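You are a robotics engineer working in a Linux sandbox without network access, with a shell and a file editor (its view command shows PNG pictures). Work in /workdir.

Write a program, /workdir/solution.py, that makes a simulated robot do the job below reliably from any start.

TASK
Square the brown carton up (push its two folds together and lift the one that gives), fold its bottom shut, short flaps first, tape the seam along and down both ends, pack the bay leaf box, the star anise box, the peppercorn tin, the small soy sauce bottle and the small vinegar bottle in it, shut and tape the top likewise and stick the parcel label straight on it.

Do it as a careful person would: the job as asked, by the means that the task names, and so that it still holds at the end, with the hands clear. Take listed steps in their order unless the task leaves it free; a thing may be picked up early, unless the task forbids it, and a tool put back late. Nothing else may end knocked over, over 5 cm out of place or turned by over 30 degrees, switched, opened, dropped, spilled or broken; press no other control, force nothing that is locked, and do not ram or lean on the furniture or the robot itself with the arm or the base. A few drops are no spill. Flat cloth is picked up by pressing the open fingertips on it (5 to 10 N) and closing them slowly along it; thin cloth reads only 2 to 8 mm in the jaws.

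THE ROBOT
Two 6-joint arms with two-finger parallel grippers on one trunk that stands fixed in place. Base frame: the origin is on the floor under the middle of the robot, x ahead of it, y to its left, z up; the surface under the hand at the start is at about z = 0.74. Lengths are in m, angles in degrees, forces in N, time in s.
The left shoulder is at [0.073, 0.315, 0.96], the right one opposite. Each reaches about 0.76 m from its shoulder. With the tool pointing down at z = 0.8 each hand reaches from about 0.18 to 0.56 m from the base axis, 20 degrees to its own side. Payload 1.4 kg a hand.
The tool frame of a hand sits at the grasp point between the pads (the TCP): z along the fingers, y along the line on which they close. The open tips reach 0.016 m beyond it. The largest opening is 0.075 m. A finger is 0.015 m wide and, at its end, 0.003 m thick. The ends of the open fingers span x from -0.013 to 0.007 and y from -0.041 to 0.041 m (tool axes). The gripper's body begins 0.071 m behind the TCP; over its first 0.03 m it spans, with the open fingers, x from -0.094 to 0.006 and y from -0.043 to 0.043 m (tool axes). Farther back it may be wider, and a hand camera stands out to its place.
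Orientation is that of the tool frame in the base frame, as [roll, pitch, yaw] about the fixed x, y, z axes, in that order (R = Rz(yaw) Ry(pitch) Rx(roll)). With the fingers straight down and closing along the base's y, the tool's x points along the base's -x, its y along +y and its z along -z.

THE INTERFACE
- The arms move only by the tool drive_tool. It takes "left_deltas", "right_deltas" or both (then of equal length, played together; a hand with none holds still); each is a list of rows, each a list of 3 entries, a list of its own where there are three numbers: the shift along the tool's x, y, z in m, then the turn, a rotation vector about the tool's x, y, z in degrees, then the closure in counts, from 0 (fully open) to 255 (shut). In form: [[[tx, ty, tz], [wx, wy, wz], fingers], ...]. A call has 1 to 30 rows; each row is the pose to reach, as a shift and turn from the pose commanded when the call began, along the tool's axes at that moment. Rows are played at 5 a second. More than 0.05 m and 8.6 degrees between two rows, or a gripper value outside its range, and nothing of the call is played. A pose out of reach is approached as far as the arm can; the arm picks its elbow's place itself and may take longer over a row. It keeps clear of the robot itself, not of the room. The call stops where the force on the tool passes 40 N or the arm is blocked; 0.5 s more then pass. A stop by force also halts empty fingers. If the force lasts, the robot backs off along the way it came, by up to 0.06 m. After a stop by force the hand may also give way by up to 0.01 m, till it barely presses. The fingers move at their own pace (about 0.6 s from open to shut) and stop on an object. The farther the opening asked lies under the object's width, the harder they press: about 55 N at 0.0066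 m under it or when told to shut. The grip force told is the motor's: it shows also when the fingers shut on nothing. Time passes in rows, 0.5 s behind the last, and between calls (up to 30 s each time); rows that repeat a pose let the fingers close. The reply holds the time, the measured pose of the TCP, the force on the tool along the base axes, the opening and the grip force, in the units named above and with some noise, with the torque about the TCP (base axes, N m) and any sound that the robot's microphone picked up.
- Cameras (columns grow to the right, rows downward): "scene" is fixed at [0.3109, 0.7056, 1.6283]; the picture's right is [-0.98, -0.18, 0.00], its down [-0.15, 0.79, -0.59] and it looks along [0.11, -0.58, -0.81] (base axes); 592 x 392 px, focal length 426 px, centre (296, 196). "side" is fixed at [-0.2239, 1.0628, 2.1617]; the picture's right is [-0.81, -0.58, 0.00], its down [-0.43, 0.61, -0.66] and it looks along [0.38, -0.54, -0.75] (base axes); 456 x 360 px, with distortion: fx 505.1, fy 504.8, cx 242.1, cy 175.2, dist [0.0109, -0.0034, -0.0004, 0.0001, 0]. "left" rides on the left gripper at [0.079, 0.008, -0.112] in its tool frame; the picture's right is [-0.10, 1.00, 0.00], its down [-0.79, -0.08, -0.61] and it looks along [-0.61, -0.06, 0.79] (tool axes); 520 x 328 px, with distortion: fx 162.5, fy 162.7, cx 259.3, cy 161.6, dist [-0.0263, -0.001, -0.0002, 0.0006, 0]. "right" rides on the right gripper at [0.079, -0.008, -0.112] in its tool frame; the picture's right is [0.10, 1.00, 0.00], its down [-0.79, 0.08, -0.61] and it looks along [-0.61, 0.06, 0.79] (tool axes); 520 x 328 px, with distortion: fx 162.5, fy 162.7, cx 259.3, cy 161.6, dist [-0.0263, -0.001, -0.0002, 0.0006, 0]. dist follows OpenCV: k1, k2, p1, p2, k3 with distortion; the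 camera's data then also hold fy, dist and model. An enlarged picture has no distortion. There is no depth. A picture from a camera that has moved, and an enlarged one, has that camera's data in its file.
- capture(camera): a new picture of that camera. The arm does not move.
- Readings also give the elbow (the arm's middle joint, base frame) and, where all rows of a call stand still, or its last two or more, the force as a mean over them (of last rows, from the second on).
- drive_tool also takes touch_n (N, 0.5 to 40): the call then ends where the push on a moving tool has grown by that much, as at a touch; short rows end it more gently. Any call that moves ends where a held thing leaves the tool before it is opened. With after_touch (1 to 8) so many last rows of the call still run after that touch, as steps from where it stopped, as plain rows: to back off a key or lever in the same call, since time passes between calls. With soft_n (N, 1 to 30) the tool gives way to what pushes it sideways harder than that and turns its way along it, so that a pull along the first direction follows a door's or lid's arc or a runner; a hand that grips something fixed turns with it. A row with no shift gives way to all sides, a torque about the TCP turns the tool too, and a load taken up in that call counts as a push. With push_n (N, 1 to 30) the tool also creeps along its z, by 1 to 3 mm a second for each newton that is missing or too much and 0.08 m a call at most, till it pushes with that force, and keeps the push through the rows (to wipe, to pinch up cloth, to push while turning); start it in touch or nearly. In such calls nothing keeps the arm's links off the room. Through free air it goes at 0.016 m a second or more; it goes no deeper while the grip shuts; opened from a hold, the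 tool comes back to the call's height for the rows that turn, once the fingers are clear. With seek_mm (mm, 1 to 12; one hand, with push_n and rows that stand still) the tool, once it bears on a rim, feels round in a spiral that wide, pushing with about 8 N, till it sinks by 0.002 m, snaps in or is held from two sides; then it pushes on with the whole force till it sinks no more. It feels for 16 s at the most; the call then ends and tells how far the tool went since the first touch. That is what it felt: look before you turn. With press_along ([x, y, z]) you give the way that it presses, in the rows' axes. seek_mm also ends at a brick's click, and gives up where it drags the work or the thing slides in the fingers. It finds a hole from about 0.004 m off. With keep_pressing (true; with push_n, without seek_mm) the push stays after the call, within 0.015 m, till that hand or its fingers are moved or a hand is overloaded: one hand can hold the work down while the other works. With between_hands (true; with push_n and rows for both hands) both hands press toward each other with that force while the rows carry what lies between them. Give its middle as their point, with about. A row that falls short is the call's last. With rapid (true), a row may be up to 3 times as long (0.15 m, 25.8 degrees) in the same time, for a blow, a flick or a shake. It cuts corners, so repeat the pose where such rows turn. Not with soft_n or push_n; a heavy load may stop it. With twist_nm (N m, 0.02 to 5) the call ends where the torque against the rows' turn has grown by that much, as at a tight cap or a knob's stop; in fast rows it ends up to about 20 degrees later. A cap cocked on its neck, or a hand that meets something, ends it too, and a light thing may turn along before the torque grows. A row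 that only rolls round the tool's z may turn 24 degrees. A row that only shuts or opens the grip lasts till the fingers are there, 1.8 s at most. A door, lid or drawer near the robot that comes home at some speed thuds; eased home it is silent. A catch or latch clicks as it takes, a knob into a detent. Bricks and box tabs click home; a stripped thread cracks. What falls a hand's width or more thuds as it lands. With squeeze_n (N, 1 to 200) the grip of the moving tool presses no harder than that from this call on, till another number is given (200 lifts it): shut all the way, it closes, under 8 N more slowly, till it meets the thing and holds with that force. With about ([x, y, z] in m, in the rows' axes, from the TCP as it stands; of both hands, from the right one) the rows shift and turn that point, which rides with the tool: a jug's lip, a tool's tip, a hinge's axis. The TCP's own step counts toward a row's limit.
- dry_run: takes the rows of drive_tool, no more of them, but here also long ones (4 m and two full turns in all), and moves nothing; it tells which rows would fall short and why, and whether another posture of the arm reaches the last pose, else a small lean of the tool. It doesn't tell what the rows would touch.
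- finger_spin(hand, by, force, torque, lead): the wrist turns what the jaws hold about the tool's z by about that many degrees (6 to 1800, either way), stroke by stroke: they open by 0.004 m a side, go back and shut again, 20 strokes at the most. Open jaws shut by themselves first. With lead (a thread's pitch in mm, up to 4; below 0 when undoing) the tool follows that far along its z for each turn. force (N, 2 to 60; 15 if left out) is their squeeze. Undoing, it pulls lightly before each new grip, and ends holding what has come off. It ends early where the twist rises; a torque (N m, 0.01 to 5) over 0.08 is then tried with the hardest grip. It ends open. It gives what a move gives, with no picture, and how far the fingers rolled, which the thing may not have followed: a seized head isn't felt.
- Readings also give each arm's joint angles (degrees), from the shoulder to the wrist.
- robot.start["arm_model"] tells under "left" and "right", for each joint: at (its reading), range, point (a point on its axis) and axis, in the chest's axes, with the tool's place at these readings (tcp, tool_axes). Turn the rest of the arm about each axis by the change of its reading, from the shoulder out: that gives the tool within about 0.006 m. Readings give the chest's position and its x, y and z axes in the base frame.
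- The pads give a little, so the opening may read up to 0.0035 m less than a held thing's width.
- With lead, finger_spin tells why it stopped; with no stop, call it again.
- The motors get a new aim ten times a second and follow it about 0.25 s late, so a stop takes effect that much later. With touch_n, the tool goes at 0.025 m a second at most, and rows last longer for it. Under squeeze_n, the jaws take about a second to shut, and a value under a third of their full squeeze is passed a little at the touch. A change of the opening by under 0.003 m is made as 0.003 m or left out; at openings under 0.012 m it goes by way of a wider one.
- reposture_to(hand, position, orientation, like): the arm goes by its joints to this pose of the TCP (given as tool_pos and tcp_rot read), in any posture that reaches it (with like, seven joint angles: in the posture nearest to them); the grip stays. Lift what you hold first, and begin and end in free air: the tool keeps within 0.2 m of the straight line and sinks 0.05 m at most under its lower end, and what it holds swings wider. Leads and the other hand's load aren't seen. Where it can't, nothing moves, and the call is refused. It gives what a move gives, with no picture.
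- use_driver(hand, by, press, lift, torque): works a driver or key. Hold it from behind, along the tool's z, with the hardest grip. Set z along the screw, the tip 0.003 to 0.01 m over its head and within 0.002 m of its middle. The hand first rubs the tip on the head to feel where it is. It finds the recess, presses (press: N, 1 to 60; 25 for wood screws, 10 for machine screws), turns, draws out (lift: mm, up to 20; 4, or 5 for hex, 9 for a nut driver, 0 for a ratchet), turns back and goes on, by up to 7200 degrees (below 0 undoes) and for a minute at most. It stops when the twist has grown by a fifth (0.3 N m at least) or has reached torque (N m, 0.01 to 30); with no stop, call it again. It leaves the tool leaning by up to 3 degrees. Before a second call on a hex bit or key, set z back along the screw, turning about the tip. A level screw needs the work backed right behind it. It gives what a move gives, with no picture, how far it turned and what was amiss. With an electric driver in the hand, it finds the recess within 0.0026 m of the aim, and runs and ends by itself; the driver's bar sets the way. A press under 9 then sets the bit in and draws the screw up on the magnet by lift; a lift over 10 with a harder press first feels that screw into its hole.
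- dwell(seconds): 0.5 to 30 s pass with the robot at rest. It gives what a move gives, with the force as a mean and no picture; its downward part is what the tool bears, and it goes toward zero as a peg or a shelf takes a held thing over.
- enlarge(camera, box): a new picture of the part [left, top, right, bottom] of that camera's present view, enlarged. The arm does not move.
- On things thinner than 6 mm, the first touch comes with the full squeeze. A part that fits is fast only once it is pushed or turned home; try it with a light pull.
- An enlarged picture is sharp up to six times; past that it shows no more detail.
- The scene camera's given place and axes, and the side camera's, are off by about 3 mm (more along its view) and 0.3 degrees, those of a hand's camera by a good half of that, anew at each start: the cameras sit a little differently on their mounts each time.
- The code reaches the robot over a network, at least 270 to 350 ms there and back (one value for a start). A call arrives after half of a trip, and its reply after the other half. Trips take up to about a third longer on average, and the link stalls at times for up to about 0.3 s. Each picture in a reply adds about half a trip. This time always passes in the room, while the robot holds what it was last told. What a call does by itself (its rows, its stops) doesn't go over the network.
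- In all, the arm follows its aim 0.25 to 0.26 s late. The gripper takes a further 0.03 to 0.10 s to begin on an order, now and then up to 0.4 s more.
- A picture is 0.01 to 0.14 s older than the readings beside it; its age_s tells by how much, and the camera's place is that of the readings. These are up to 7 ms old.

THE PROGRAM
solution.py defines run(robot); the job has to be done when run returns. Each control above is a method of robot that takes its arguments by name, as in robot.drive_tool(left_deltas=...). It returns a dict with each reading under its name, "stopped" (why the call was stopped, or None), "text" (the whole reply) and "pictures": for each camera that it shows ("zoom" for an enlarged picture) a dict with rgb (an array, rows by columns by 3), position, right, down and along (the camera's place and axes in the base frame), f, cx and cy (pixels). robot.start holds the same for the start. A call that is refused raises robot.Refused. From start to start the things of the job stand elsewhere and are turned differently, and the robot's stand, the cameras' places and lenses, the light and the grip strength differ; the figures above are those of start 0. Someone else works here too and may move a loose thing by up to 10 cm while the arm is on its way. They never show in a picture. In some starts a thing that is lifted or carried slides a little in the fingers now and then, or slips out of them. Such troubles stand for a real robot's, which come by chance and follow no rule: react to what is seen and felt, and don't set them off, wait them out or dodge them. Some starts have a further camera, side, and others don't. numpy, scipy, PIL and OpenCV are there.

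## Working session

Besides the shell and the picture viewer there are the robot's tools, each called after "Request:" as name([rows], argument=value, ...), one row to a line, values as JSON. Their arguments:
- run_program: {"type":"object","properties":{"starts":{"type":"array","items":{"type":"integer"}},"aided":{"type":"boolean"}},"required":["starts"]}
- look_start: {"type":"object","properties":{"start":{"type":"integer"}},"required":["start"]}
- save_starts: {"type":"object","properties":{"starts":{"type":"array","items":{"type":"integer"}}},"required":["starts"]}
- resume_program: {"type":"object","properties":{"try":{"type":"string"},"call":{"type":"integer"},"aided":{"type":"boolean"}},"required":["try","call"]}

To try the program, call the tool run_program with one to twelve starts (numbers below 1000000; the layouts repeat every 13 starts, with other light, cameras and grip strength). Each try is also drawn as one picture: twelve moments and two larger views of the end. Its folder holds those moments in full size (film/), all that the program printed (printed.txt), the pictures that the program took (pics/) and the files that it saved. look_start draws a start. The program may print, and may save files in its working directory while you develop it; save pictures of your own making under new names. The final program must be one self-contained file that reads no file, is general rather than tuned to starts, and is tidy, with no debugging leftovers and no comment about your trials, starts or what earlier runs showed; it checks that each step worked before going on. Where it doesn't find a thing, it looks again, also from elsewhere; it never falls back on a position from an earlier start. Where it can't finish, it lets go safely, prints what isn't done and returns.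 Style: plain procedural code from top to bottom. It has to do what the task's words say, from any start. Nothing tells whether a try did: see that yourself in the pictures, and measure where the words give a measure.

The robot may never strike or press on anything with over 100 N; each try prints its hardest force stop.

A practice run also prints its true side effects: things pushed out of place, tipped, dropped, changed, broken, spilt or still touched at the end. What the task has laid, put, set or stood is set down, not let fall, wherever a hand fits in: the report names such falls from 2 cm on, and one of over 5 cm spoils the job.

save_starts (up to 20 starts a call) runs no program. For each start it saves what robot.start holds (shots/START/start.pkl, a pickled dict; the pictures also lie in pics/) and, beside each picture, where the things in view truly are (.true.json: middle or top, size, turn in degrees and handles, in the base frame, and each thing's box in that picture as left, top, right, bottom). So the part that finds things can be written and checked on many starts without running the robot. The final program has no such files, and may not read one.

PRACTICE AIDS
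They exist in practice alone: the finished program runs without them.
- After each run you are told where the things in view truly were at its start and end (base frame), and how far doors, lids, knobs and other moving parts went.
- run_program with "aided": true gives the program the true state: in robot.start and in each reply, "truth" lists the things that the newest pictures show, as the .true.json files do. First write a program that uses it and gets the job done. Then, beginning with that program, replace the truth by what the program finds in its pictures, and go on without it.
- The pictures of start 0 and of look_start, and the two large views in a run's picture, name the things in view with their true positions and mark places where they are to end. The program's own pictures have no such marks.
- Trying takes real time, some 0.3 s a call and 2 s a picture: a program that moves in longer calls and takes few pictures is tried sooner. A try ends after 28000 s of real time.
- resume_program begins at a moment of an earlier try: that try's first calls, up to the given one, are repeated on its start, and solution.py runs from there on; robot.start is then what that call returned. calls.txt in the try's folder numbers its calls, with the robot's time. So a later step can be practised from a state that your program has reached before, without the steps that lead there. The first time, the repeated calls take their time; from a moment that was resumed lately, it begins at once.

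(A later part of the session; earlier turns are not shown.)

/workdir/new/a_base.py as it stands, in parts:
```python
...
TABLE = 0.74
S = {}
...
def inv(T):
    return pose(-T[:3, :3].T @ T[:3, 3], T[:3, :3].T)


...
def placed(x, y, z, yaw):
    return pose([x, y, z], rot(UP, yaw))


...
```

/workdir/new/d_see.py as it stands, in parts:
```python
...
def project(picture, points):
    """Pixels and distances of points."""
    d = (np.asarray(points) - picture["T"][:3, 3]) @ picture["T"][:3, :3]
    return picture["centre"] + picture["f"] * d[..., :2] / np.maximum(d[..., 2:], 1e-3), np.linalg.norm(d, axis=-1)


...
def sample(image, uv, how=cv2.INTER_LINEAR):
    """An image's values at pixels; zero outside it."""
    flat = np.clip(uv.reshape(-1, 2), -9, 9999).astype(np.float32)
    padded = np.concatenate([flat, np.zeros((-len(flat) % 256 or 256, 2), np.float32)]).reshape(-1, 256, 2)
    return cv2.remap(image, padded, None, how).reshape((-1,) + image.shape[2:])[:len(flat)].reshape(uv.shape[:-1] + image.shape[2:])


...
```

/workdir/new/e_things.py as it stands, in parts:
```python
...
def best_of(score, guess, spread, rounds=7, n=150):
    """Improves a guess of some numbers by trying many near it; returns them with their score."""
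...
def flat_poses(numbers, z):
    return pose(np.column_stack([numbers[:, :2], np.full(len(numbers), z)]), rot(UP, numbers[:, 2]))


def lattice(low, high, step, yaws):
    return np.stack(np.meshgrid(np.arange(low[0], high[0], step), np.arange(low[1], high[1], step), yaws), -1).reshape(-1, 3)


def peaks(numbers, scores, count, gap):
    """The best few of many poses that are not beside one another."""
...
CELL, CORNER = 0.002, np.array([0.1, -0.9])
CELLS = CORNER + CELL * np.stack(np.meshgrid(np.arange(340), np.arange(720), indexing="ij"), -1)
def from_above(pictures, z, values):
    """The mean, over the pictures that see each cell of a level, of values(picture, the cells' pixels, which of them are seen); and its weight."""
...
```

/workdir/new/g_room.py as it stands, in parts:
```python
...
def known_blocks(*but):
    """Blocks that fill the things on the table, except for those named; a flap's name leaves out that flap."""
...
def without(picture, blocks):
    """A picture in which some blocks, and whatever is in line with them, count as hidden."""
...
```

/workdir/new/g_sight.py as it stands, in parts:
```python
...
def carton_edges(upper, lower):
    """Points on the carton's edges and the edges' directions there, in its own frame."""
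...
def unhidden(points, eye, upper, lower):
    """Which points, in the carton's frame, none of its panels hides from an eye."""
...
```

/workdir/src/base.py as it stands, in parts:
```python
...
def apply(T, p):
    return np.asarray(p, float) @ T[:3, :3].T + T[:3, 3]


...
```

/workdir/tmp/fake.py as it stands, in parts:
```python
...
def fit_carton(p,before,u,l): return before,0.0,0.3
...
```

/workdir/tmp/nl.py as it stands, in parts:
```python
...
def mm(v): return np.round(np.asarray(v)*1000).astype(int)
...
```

```bash
cd /workdir/tmp; cat > t19.py <<'E'
exec(open('nl.py').read())
import os
recs=[]
for f in sorted(glob.glob('/workdir/runs/*/rec*.pkl')):
    try: d=pickle.load(open(f,'rb'))
    except Exception as e: continue
    if d['tag'] in ('survey','carton') and not d['S']['upper']: recs.append((f[14:],d['tag'],[p['camera'][0:2] for p in d['pictures']][-8:],len(d['pictures']),'brown carton' in d.get('all',{}), os.path.getsize(f)>>20))
for r in recs: print(*r)
E
python3 t19.py | cut -c1-130; ls sv | head -50 | tr '\n' ' '; df -h /workdir | tail -1
```

```text
067_start0/rec01.pkl survey ['sc', 'sc', 'sc', 'si', 'si', 'si', 'le', 'ri'] 26 True 34
067_start1/rec01.pkl survey ['sc', 'sc', 'sc', 'si', 'si', 'si', 'le', 'ri'] 26 True 34
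067_start8/rec01.pkl survey ['sc', 'sc', 'sc', 'si', 'si', 'si', 'le', 'ri'] 26 True 34
102_start41/rec01.pkl survey ['sc', 'sc', 'sc', 'si', 'si', 'si', 'le', 'ri'] 26 True 34
102_start42/rec01.pkl survey ['sc', 'sc', 'sc', 'si', 'si', 'si', 'le', 'ri'] 26 True 34
102_start43/rec01.pkl survey ['sc', 'sc', 'sc', 'si', 'si', 'si', 'le', 'ri'] 26 True 34
102_start44/rec01.pkl survey ['sc', 'sc', 'sc', 'si', 'si', 'si', 'le', 'ri'] 26 True 34
102_start45/rec01.pkl survey ['sc', 'sc', 'sc', 'si', 'si', 'si', 'le', 'ri'] 26 True 34
102_start46/rec01.pkl survey ['sc', 'sc', 'sc', 'si', 'si', 'si', 'le', 'ri'] 26 True 34
102_start47/rec01.pkl survey ['sc', 'sc', 'sc', 'si', 'si', 'si', 'le', 'ri'] 26 True 34
102_start48/rec01.pkl survey ['sc', 'sc', 'sc', 'si', 'si', 'si', 'le', 'ri'] 26 True 34
103_start52/rec01.pkl survey ['ri', 'le', 'ri', 'sc', 'sc', 'sc', 'le', 'ri'] 22 True 29
103_start52/rec02.pkl carton ['sc', 'le', 'ri'] 3 True 4
103_start52/rec03.pkl carton ['sc', 'le', 'ri', 'sc', 'le', 'ri'] 6 True 8
103_start52/rec04.pkl carton ['sc', 'le', 'ri'] 3 True 4
103_start52/rec05.pkl carton ['sc', 'le', 'ri'] 3 True 4
103_start52/rec06.pkl carton ['sc', 'le', 'ri', 'sc', 'le', 'ri'] 6 True 8
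103_start52/rec07.pkl carton ['sc', 'le', 'ri'] 3 True 4
103_start54/rec01.pkl survey ['ri', 'le', 'ri', 'sc', 'sc', 'sc', 'le', 'ri'] 22 True 29
103_start54/rec02.pkl carton ['sc', 'le', 'ri'] 3 True 4
103_start55/rec01.pkl survey ['ri', 'le', 'ri', 'sc', 'sc', 'sc', 'le', 'ri'] 22 True 29
103_start56/rec01.pkl survey ['sc', 'sc', 'sc', 'si', 'si', 'si', 'le', 'ri'] 26 True 34
103_start57/rec01.pkl survey ['ri', 'le', 'ri', 'sc', 'sc', 'sc', 'le', 'ri'] 22 True 29
103_start58/rec01.pkl survey ['sc', 'sc', 'sc', 'si', 'si', 'si', 'le', 'ri'] 26 True 34
103_start60/rec01.pkl survey ['ri', 'le', 'ri', 'sc', 'sc', 'sc', 'le', 'ri'] 22 True 29
103_start60/rec02.pkl carton ['sc', 'le', 'ri'] 3 True 4
103_start60/rec03.pkl carton ['sc', 'le', 'ri', 'sc', 'le', 'ri'] 6 True 8
103_start60/rec04.pkl carton ['sc', 'le', 'ri'] 3 True 4
103_start60/rec05.pkl carton ['sc', 'le', 'ri'] 3 True 4
103_start62/rec01.pkl survey ['ri', 'le', 'ri', 'sc', 'sc', 'sc', 'le', 'ri'] 22 True 29
103_start62/rec02.pkl carton ['sc', 'le', 'ri'] 3 True 4
103_start62/rec03.pkl carton ['sc', 'le', 'ri', 'sc', 'le', 'ri'] 6 True 8
103_start63/rec01.pkl survey ['ri', 'le', 'ri', 'sc', 'sc', 'sc', 'le', 'ri'] 22 True 29
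103_start64/rec01.pkl survey ['sc', 'sc', 'sc', 'si', 'si', 'si', 'le', 'ri'] 26 True 34
103_start64/rec02.pkl carton ['sc', 'si', 'le', 'ri'] 4 True 5
102_start41.pkl 102_start42.pkl 102_start43.pkl 102_start44.pkl 102_start45.pkl 102_start46.pkl 102_start47.pkl 102_start48.pkl /dev/vda        252G   12G   70G  15% /
```

```bash
cd /workdir/tmp; cat > t20.py <<'E'
exec(open('nl.py').read())
ims=[]
for f in sys.argv[1:]:
    d=pickle.load(open(f'/workdir/runs/{f}.pkl','rb')); S['wood']=d['S']['wood'] or {}
    P=d['pictures']; t=d['all']['brown carton']; C=placed(*(np.array(t['centre'][:2])+d['shift'][:2]),TABLE,t['yaw']+90)
    lines=from_above(P,TABLE+0.008,dark_lines)[0]
    tiles=[]
    for p in P[:3] if len(P)<8 else P[-4:-1]:
        places=np.dstack([CELLS,np.full(CELLS.shape[:2],TABLE+0.008)]); uv,dist=project(p,places); im=sample(p['rgb'],uv)[...,::-1].copy(); im[sample(p['sight'],uv,cv2.INTER_NEAREST)<dist+0.01]//=4
        tiles.append(im)
    tiles.append(cv2.cvtColor(np.clip(128-lines*1500,0,255).astype(np.uint8),cv2.COLOR_GRAY2BGR))
    cx,cy=((apply(C,[0,-0.075,0])[:2]-CORNER)/CELL).astype(int)
    for x,y in ((-0.126,0.11),(0.126,0.11),(-0.126,-0.26),(0.126,-0.26)):
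        u=(apply(C,[x,y,0])[:2]-CORNER)/CELL; cv2.circle(tiles[-1],(int(u[1]),int(u[0])),2,(0,0,255),-1)
    ims.append(np.hstack([cv2.resize(t[cx-90:cx+90,cy-130:cy+130],None,fx=1.8,fy=1.8,interpolation=cv2.INTER_CUBIC)[::-1,::-1] for t in tiles]))
cv2.imwrite('mont.jpg',np.vstack(ims),[1,88])
E
python3 t20.py 103_start52/rec02 103_start52/rec04 103_start60/rec02 103_start62/rec02
```

```text
(no output)
```

View /workdir/tmp/mont.jpg

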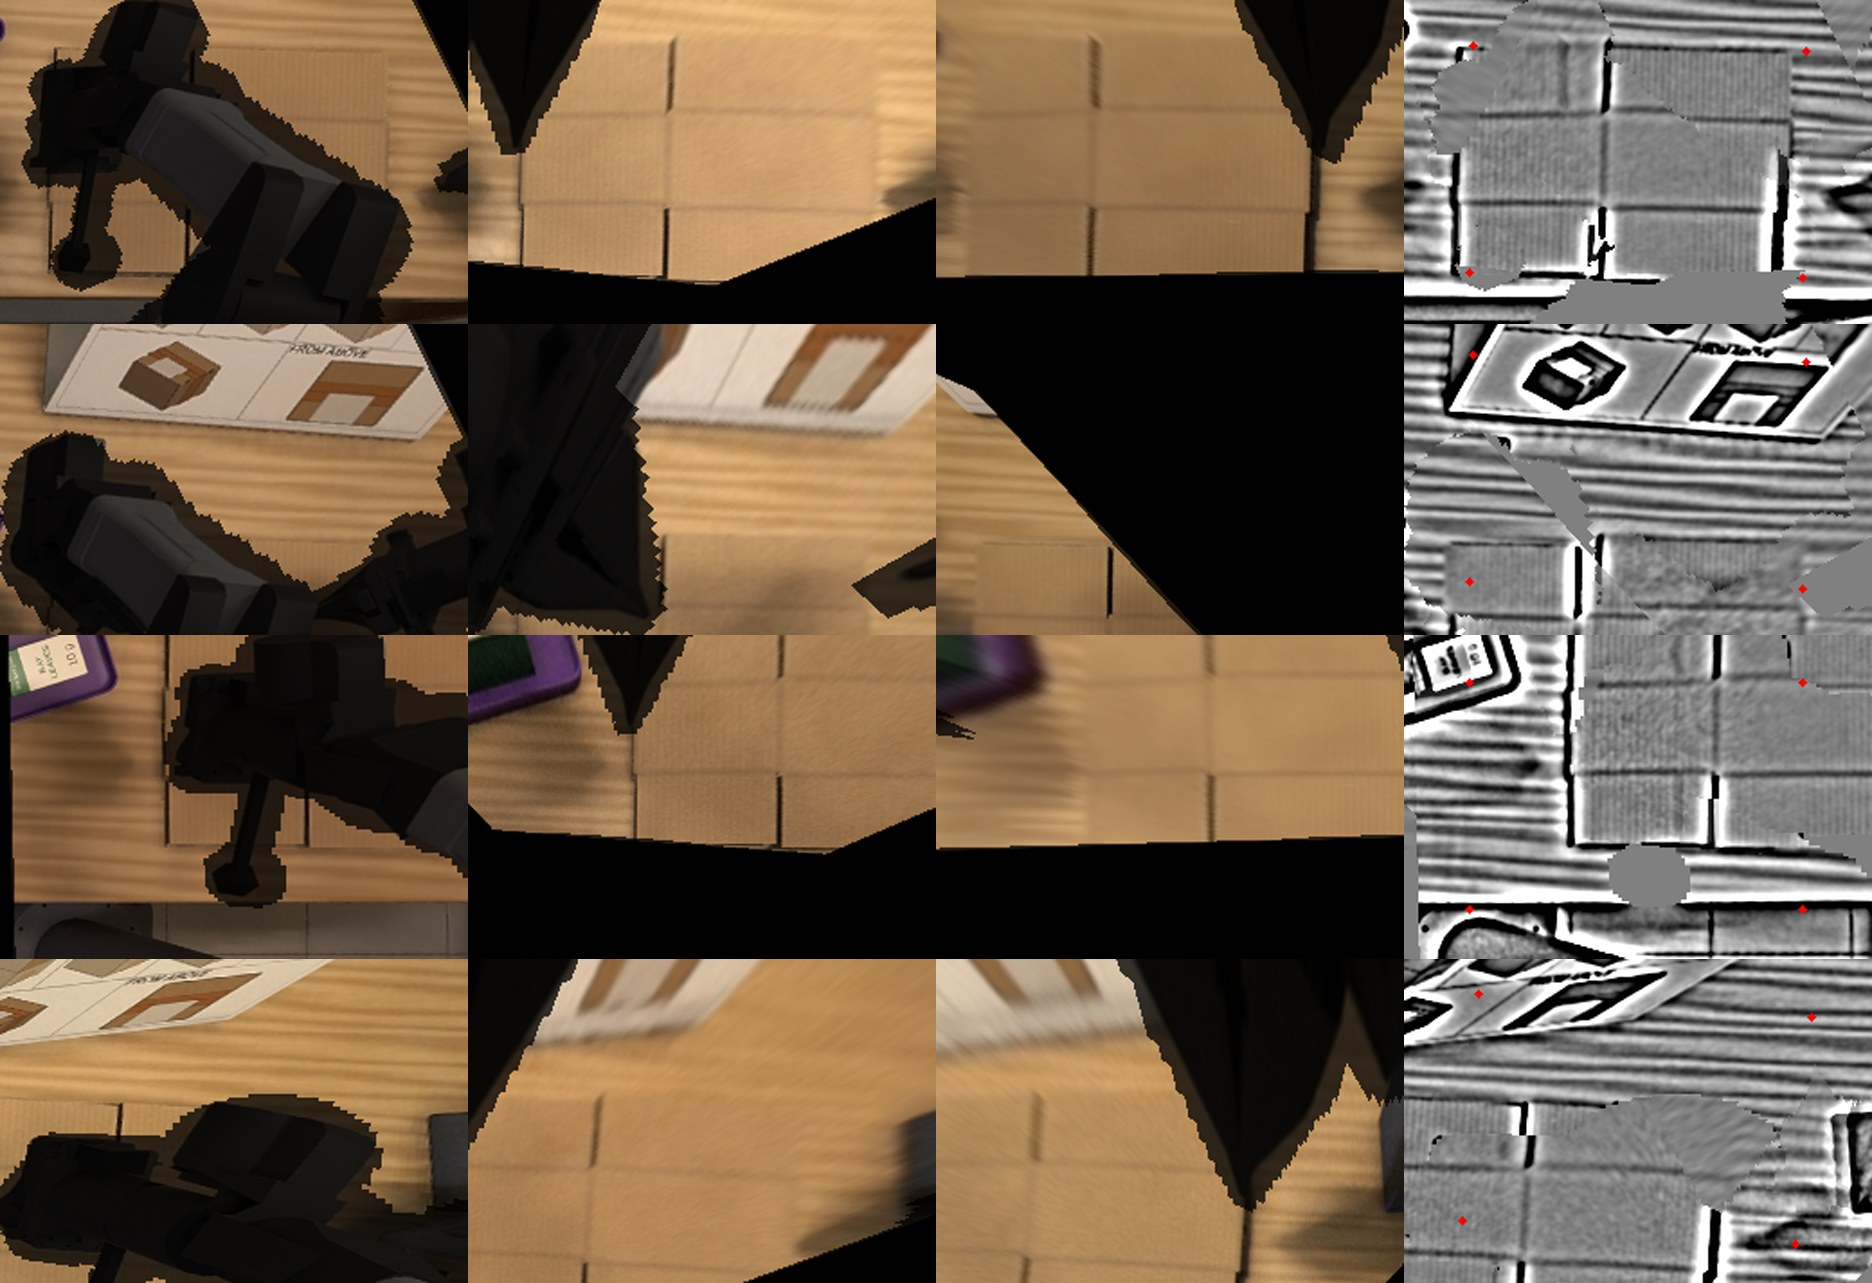

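```bash
cd /workdir/tmp; cat > t21.py <<'E'
exec(open('nl.py').read())
from multiprocessing import Pool
def flat_at(pictures, low, high, z):
    lines = from_above(pictures, TABLE + z, dark_lines)[0]
    dark, busy = np.clip(lines / 0.03, -1, 1), np.minimum(cv2.blur(np.abs(lines), (5, 5)) / 0.02, 1)
    lengthwise = np.vstack([np.linspace([x, 0.1, 0], [x, -0.25, 0], 14) for x in (-0.126, -0.0505, 0.0505, 0.126)])
    crosswise = np.vstack([np.linspace([-0.12, y, 0], [0.12, y, 0], 12) for y in (0.11, -0.038, -0.042, -0.26)])
    plain = np.array([[x, y, 0] for x in (-0.09, -0.02, 0.02, 0.09) for y in (0.08, 0.035, -0.01, -0.07, -0.12, -0.17, -0.22)])
    def score(tries):
        T = flat_poses(tries, 0)
        return sum(weight * sample(image, ((T[:, None, :2, 3] + P @ T[:, :2, :3].transpose(0, 2, 1) - CORNER) / CELL)[..., ::-1]).mean(1)
                   for weight, image, P in ((0.55, dark, lengthwise), (0.55, dark, crosswise), (-0.4, busy, plain)))
    tries = lattice(low, high, 0.004, np.arange(-24, 25, 2))
    starts = peaks(tries, np.concatenate([score(part) for part in np.array_split(tries, 30)]), 3, 0.03)
    _, (_, second), (numbers, best) = sorted((best_of(score, start, [0.003, 0.003, 1.5]) for start in starts), key=lambda result: result[1])
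    return numbers,best,second
def one(f):
    d=pickle.load(open(f,'rb'))
    if d['tag'] not in ('survey','carton') or d['S']['upper']: return
    S.update(d['S']); S['wood']=d['S']['wood'] or {}; t=d['all']['brown carton']; c=np.array(t['centre'][:2]); P=d['pictures']
    if d['tag']=='carton': P=[without(p,known_blocks('carton')) for p in P]
    out=f[14:-4]+' '+d['tag'][:4]
    for z in (0.006,0.010,0.014,0.018,0.022):
        n,b,s=flat_at(P,np.maximum(c-0.13,(0.3,-0.15)),np.minimum(c+0.13,(0.66,0.4)),z); out+=f" |{mm(n[:2]-c)} {b:.2f}/{s:.2f}"
    return out
if __name__=='__main__':
    for o in Pool(6).map(one,sorted(glob.glob('/workdir/runs/10[23]*/rec0[1-7].pkl'))):
        if o: print(o)
E
nproc; free -g | head -2; time python3 t21.py
```

```text
2
               total        used        free      shared  buff/cache   available
Mem:               3           0           0           0           3           3
102_start41/rec01 surv |[-4 -3] 0.43/0.24 |[-4  0] 0.66/0.26 |[-6  3] 0.66/0.27 |[-7  5] 0.47/0.12 |[-6 10] 0.35/0.12
102_start42/rec01 surv |[1 3] 0.74/0.42 |[-1  3] 0.63/0.36 |[0 4] 0.59/0.27 |[-5  7] 0.35/0.18 |[-6 10] 0.31/0.21
102_start43/rec01 surv |[-4 -1] 0.62/0.20 |[-5 -2] 0.70/0.27 |[-5 -2] 0.57/0.25 |[-5 -7] 0.37/0.17 |[-5 -9] 0.28/0.20
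102_start44/rec01 surv |[-9  4] 0.52/0.27 |[-9  3] 0.68/0.17 |[-9  1] 0.59/0.13 |[-8  0] 0.37/0.08 |[-12  -3] 0.23/0.12
102_start45/rec01 surv |[-5 -3] 0.63/0.30 |[-6  0] 0.78/0.40 |[-6  1] 0.70/0.33 |[-6  2] 0.53/0.31 |[-10   4] 0.36/0.19
102_start46/rec01 surv |[0 0] 0.41/0.14 |[ 0 -1] 0.63/0.18 |[-2 -1] 0.58/0.11 |[-2 -4] 0.29/0.14 |[-1 -9] 0.32/0.12
102_start47/rec01 surv |[-6  0] 0.51/0.19 |[-6  2] 0.75/0.25 |[-6  2] 0.78/0.29 |[-6  1] 0.66/0.25 |[-5 -5] 0.35/0.06
102_start48/rec01 surv |[-4 -1] 0.64/0.25 |[-5  1] 0.75/0.27 |[-6  3] 0.64/0.23 |[-8  4] 0.42/0.15 |[-8 -6] 0.22/0.13
103_start52/rec01 surv |[-8 -3] 0.32/0.24 |[-9  0] 0.45/0.24 |[-9  5] 0.71/0.36 |[-11   5] 0.67/0.28 |[-12   7] 0.47/0.19
103_start52/rec02 cart |[ -3 -16] 0.26/0.14 |[-5 -9] 0.23/0.10 |[-6 -2] 0.27/0.16 |[-8  4] 0.39/0.23 |[-10   9] 0.27/0.10
103_start52/rec03 cart |[ -3 -16] 0.28/0.16 |[-5 -9] 0.24/0.11 |[-6 -2] 0.29/0.13 |[-8  4] 0.42/0.25 |[-10   9] 0.28/0.09
103_start52/rec04 cart |[-90 -52] 0.06/0.05 |[115   9] 0.08/0.07 |[-84   2] 0.06/0.05 |[-13   5] 0.24/0.12 |[-11   4] 0.23/0.08
103_start52/rec05 cart |[ -2 -16] 0.28/0.14 |[-5 -9] 0.22/0.11 |[-6 -3] 0.25/0.16 |[-7  3] 0.39/0.23 |[-10   9] 0.26/0.11
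103_start52/rec06 cart |[ -2 -16] 0.28/0.15 |[ -5 -10] 0.24/0.12 |[-6 -2] 0.27/0.14 |[-7  3] 0.42/0.24 |[-10   9] 0.26/0.11
103_start52/rec07 cart |[-107   19] 0.09/0.06 |[-87 -61] 0.06/0.05 |[-13   9] 0.13/0.07 |[-9  7] 0.26/0.15 |[-8  3] 0.24/0.07
103_start54/rec01 surv |[-6 -1] 0.43/0.33 |[-8 -2] 0.61/0.41 |[-7 -2] 0.59/0.38 |[-7 -5] 0.38/0.23 |[-10 -10] 0.31/0.16
103_start54/rec02 cart |[-4  5] 0.16/0.14 |[-6 -4] 0.29/0.14 |[-8 -2] 0.55/0.29 |[-7 -4] 0.36/0.19 |[-12 -10] 0.31/0.13
103_start55/rec01 surv |[-1  3] 0.65/0.26 |[-1  2] 0.79/0.27 |[0 0] 0.74/0.20 |[ 2 -2] 0.50/0.12 |[ 5 -5] 0.40/0.13
103_start56/rec01 surv |[-2 -4] 0.68/0.27 |[-3 -2] 0.57/0.21 |[-4  1] 0.41/0.16 |[-5  3] 0.37/0.19 |[-6  5] 0.40/0.31
103_start57/rec01 surv |[-12  -7] 0.55/0.24 |[-14  -4] 0.69/0.22 |[-14  -2] 0.67/0.24 |[-15   0] 0.54/0.17 |[-16   3] 0.41/0.13
103_start58/rec01 surv |[-3 -5] 0.48/0.25 |[-4 -2] 0.69/0.32 |[-5 -1] 0.73/0.35 |[-6  0] 0.62/0.31 |[-7  1] 0.40/0.20
103_start60/rec01 surv |[-4 -7] 0.36/0.21 |[-4 -4] 0.61/0.30 |[-5 -1] 0.65/0.33 |[-6  2] 0.58/0.30 |[-6  6] 0.53/0.28
103_start60/rec02 cart |[125  31] 0.12/0.11 |[  0 -10] 0.12/0.11 |[-6 -1] 0.37/0.20 |[-6  2] 0.45/0.17 |[-7  7] 0.34/0.26
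103_start60/rec03 cart |[124  31] 0.13/0.11 |[ -1 -10] 0.14/0.11 |[-6 -1] 0.39/0.21 |[-6  2] 0.47/0.18 |[-7  8] 0.37/0.27
103_start60/rec04 cart |[-3 -8] 0.22/0.10 |[-3 -3] 0.29/0.18 |[-6  1] 0.42/0.23 |[-6  4] 0.50/0.25 |[-4  6] 0.44/0.18
103_start60/rec05 cart |[-80  -5] 0.19/0.17 |[-2 -8] 0.34/0.21 |[-5  2] 0.52/0.31 |[-7  9] 0.42/0.28 |[ -4 -25] 0.19/0.10
103_start62/rec01 surv |[-3 -4] 0.47/0.21 |[-4  0] 0.64/0.18 |[-4  3] 0.45/0.12 |[-4 10] 0.37/0.15 |[-4 14] 0.39/0.18
103_start62/rec02 cart |[ 110 -105] 0.14/0.14 |[-107  -60] 0.15/0.12 |[-2 -4] 0.31/0.18 |[-5  3] 0.27/0.21 |[ -7 -17] 0.22/0.17
103_start62/rec03 cart |[1 1] 0.15/0.14 |[-107  -60] 0.17/0.16 |[-2 -4] 0.35/0.19 |[-5  3] 0.30/0.22 |[ -7 -19] 0.25/0.17
103_start63/rec01 surv |[-2  0] 0.72/0.23 |[-2  2] 0.81/0.27 |[-2  4] 0.73/0.25 |[0 6] 0.63/0.20 |[2 7] 0.47/0.13
103_start64/rec01 surv |[3 1] 0.40/0.07 |[1 5] 0.52/0.11 |[-1  7] 0.41/0.13 |[ 0 17] 0.29/0.12 |[ 1 22] 0.35/0.27
103_start64/rec02 cart |[5 9] 0.14/0.08 |[2 0] 0.30/0.10 |[-2  5] 0.43/0.13 |[-1 11] 0.18/0.06 |[ -7 -14] 0.15/0.10
real	0m53.624s
user	1m39.367s
sys	0m4.618s
```

```bash
cd /workdir; grep -h -B1 -A1 UNCLEAR runs/103_start5[48]/log.txt | cut -c1-140 | head -30; ls runs/103_start58/rec*; grep -h "^ *carton" runs/10[23]*/log.txt | awk '{for(i=1;i<=NF;i++) if($i ~ /^[0-9.]+\/[0-9.]+\/[0-9]+$/){split($i,a,"/"); print a[1]; break}}' | sort | uniq -c | awk '{printf "%s:%s ", $2,$1}'
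```

```text
over 120 [2 -2 7] [-3 -2 0] c=[476 -23 823] y=0 t=2 lw=126 B:l6,r1,f0,b-2 T:l0
carton [524 -34] moved [21 -20] 4 0.13/1.00/343 miss [4 4] -1 UNCLEAR
carton [521 -35] moved [18 -20] 3 0.14/1.00/663 miss [1 3] -0
--
stand-up left [-0.02 -30. 1. 0.01] 20 [460 40] 30 0.74
carton [405 -174] moved [-116 -139] 6 sh=-13 0.13/0.28/276 miss [34 -21] -0 UNCLEAR
carton [405 -173] moved [-116 -138] 6 sh=-14 0.14/0.25/600 miss [34 -20] -0
--
last: ['left_joint angles: [30.3, 59.3, 0.0, 58.8, 25.8, 62.0, -5.1]', 'right_joint angles: [64.7, 16.4, 0.0, 145.6, -73.4, 118.7, -50.8]', 
carton [393 -39] moved [-141 117] 2 0.05/0.16/257 0.07/0.54/323 miss [62 -66] -0 UNCLEAR OTHER WAY
carton [393 -39] moved [-141 117] 2 0.05/0.17/491 0.07/0.55/605 miss [62 -67] -0 UNCLEAR OTHER WAY
carton [395 -39] moved [-140 117] 1 0.04/0.21/719 0.07/0.46/639 miss [63 -66] 1 UNCLEAR OTHER WAY
FAILED the carton is not to be seen as it should stand ['Traceback (most recent call last):', ' find_carton()', ' File "solution.py", line 1
--
nip [468 -40 928] 0 [-5 9 -8] [9 -13 30]
carton [447 -48] moved [7 -13] 1 0.09/0.46/338 0.05/0.05/393 miss [-6 -4] 2 UNCLEAR
carton [447 -48] moved [7 -13] 1 0.10/0.44/611 0.05/0.05/715 miss [-6 -4] 2 UNCLEAR
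carton [447 -48] moved [7 -13] 1 0.07/0.06/788 0.04/0.07/898 miss [-3 59] 18 UNCLEAR
FAILED the carton is not to be seen as it should stand [' step()', ' File "solution.py", line 2102, in turn_over', ' ~~~~~~~~~~^^^^^^^^^^', 
runs/103_start58/rec01.pkl
runs/103_start58/rec06.pkl
runs/103_start58/rec07.pkl
runs/103_start58/rec08.pkl
runs/103_start58/rec09.pkl
0.04:1 0.05:2 0.06:1 0.07:2 0.08:1 0.09:2 0.10:3 0.13:2 0.14:5 0.15:1 0.16:2 0.17:1 0.18:2 0.19:8 0.20:11 0.21:18 0.22:16 0.23:33 0.24:46 0.25:46 0.26:34 0.27:34 0.28:27 0.29:21 0.30:11 0.31:13 0.32:6 0.33:4 0.34:3 
```

```bash
cd /workdir; awk '/CHECK 1/{f=1} /CHECK 3/{exit} f' runs/103_start54/log.txt | cut -c1-170; awk '/CHECK 5/{f=1} /CHECK 6/{exit} f' runs/103_start58/log.txt | cut -c1-170; cd tmp; cat > t22.py <<'E'
exec(open('nl.py').read())
ims=[]
for f in sys.argv[1:]:
    d=pickle.load(open(f'/workdir/runs/{f}.pkl','rb')); S.update(d['S']); D.clear()
    B,sh,sc=fit_carton(d['pictures'],S['things']['carton'],S['upper'],S['lower']); print(f,d['tag'],sh,sc)
    for p in d['pictures'][-4:][:3]:
        im=p['rgb'][...,::-1].copy(); E=carton_edges(S['upper'],S['lower']); E=E[unhidden(E[:,:3],apply(inv(B),p['T'][:3,3]),S['upper'],S['lower'])]
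        for uv in project(p,apply(B,E[:,:3]))[0]: cv2.circle(im,tuple(int(v) for v in np.clip(uv,-99,9999)),1,(0,255,0),-1)
        ims.append(cv2.resize(im,(600,390)))
cv2.imwrite('mont.jpg',np.vstack([np.hstack(ims[i:i+3]) for i in range(0,len(ims),3)]),[1,88])
E
python3 t22.py 103_start58/rec06 103_start54/rec03 103_start54/rec05 103_start54/rec09
```

```text
CHECK 1 lay the tape gun ready t=135.5 cpu=42 05:55 281MB
folds 0.0 -0.035 0.49
seen carton [0.503 0.101 0.74 ] 1 0.45 miss [-7 1] 1
touched -0.012 1 2
flaws 4174 3303 [-0.4 -0.1 -0.2 3.4 -2.4 0.9] [0.3 -0. 0.3 0.3 0.8 0. ] [0. 0.1]
seen carton [0.503 0.1 0.74 ] 0 1.02 miss [-7 0] 0
at folds [-32 121 2] [-39 -250 10] want 11 span 371
squeeze 0 7 [-1 2 0] [1 -5 1] span 364
squeeze 7 12 [-10 4 6] [0 -6 1] span 361
squeeze 10 18 [-12 8 14] [0 -7 1] span 357
squeeze 22 14.4 [-8 14 47] [0 -5 1] span 356
squeeze 34 8 [-3 25 73] [0 -3 1] span 352
slide 0 0 [-1 -1 -7] [0 -2 2]
slide 24 0 [-5 8 -3] [0 5 1]
slide 48 0 [2 7 4] [-3 2 -1]
slide 72 0 [2 4 2] [-3 4 2]
slide 96 0 [0 -1 1] [-2 4 5]
slide 120 0 [0 -2 0] [-2 5 7]
slide 120 13 [1 -3 -6] [-2 5 7]
slide 120 27 [0 -4 -1] [-2 5 7]
slide 120 40 [3 -3 6] [-2 5 7]
over 120 [2 -2 7] [-3 -2 0] c=[476 -23 823] y=0 t=2 lw=126 B:l6,r1,f0,b-2 T:l0
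carton [524 -34] moved [21 -20] 4 0.13/1.00/343 miss [4 4] -1 UNCLEAR
carton [521 -35] moved [18 -20] 3 0.14/1.00/663 miss [1 3] -0
square c=[477 -22 837] y=-3 t=10 lw=81 B:l1,r-1,b-2 T:l-0,r0
CHECK 2 square the carton up t=335.7 cpu=50 06:01 316MB
stand-up left [-0.02 -30. 1. 0.01] 20 [460 40] 30 0.74
carton [405 -174] moved [-116 -139] 6 sh=-13 0.13/0.28/276 miss [34 -21] -0 UNCLEAR
carton [405 -173] moved [-116 -138] 6 sh=-14 0.14/0.25/600 miss [34 -20] -0
stand-up left [-0.02 -60. 1. 0.01] 40 [420 -120] 0 0.78
carton [374 -175] moved [-31 -1] 1 sh=-14 0.28/0.52/304 miss [3 -21] 0
stand-up left [-0.02 -45. 1. 0.01] 40 [460 -40] 15 0.03
carton [373 -175] moved [-1 0] 0 sh=-14 0.28/0.64/348 miss [2 -22] 1
at flap [-3 2 -6] c=[327 -155 818] y=3 t=0 lw=75 B:l1,r-1,f0,b1 T:b0
hooked 0.003 c=[424 -151 907] y=2 t=39 lw=75 B:l1,r-1,f0,b-1 T:b0
stood c=[461 -26 911] y=15 t=90 lw=77 B:l1,r-1,f0,b1 T:l-0
carton [465 -45] moved [5 -5] 0 sh=-13 0.29/0.52/420 0.07/0.21/329 miss [4 -19] 0
CHECK 5 tape its bottom t=783.1 cpu=79 06:13 305MB
end place 0.4
nip room [np.float64(0.91), np.float64(0.8)]
carton [444 -133] moved [-1 1] 0 0.28/0.41/555 miss [-1 0] 0
nip [396 -27 969] 8 [-8 -5 9] [8 7 -13]
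nip [468 -40 928] 8 [-2 -8 9] [15 -8 21]
nip [468 -40 928] 3 [3 -12 7] [16 -12 25]
nip [468 -40 928] 0 [0 5 -16] [26 -15 31]
nip [468 -40 928] 0 [-5 9 -8] [9 -13 30]
carton [447 -48] moved [7 -13] 1 0.09/0.46/338 0.05/0.05/393 miss [-6 -4] 2 UNCLEAR
carton [447 -48] moved [7 -13] 1 0.10/0.44/611 0.05/0.05/715 miss [-6 -4] 2 UNCLEAR
carton [447 -48] moved [7 -13] 1 0.07/0.06/788 0.04/0.07/898 miss [-3 59] 18 UNCLEAR
FAILED the carton is not to be seen as it should stand [' step()', ' File "solution.py", line 2102, in turn_over', ' ~~~~~~~~~~^^^^^^^^^^', ' find_carton()', ' File "solu
last: ['left_joint angles: [26.4, 34.5, 0.0, 52.1, 56.2, 47.2, 2.9]', 'right_joint angles: [-5.3, 10.1, 0.0, 111.4, 19.3, 59.4, 60.7]', "right joints allow a turn about t
carton [523 28] moved [83 63] 19 0.34/0.95/441 0.11/0.47/522 miss [73 135] 0
end grip right 0.46 [-77 -20 106] [0. 0.643 -0.766] [380 -40] 15
carton [523 28] moved [0 1] 1 0.32/0.60/418 miss [-1 1] 1
pinch ('right', 0.0025, array([1, 0, 0]))
carton [381 -44] moved [1 -4] 0 0.27/1.00/464 0.06/0.13/404 miss [0 1] 0
stood c=[380 -45 748] y=195 t=90 lw=90 B:l90,f90 T:l1,r1,f-0,b1
place [0.34 0.053] 30 score 0.74
carton [381 -44] moved [1 0] 0 0.25/0.69/387 miss [1 1] 0
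pinch ('left', 0.003, array([1, 0, 0])) ('right', 0.003, array([0, 0, 0]))
placed [340 53 792] 30 c=[339 50 748] y=210 t=90 lw=90 B:l90,r90 T:l-0,r-1,f-0,b1
103_start58/rec06 lay_on_end 0.0 0.0881408923806311
103_start54/rec03 square_up 0.0009574029274113993 0.12684943865105727
103_start54/rec05 stand_up -13.18564662953801 0.12705838482395496
103_start54/rec09 stand_on_flaps -12.661406181782866 0.28558649623846166
```

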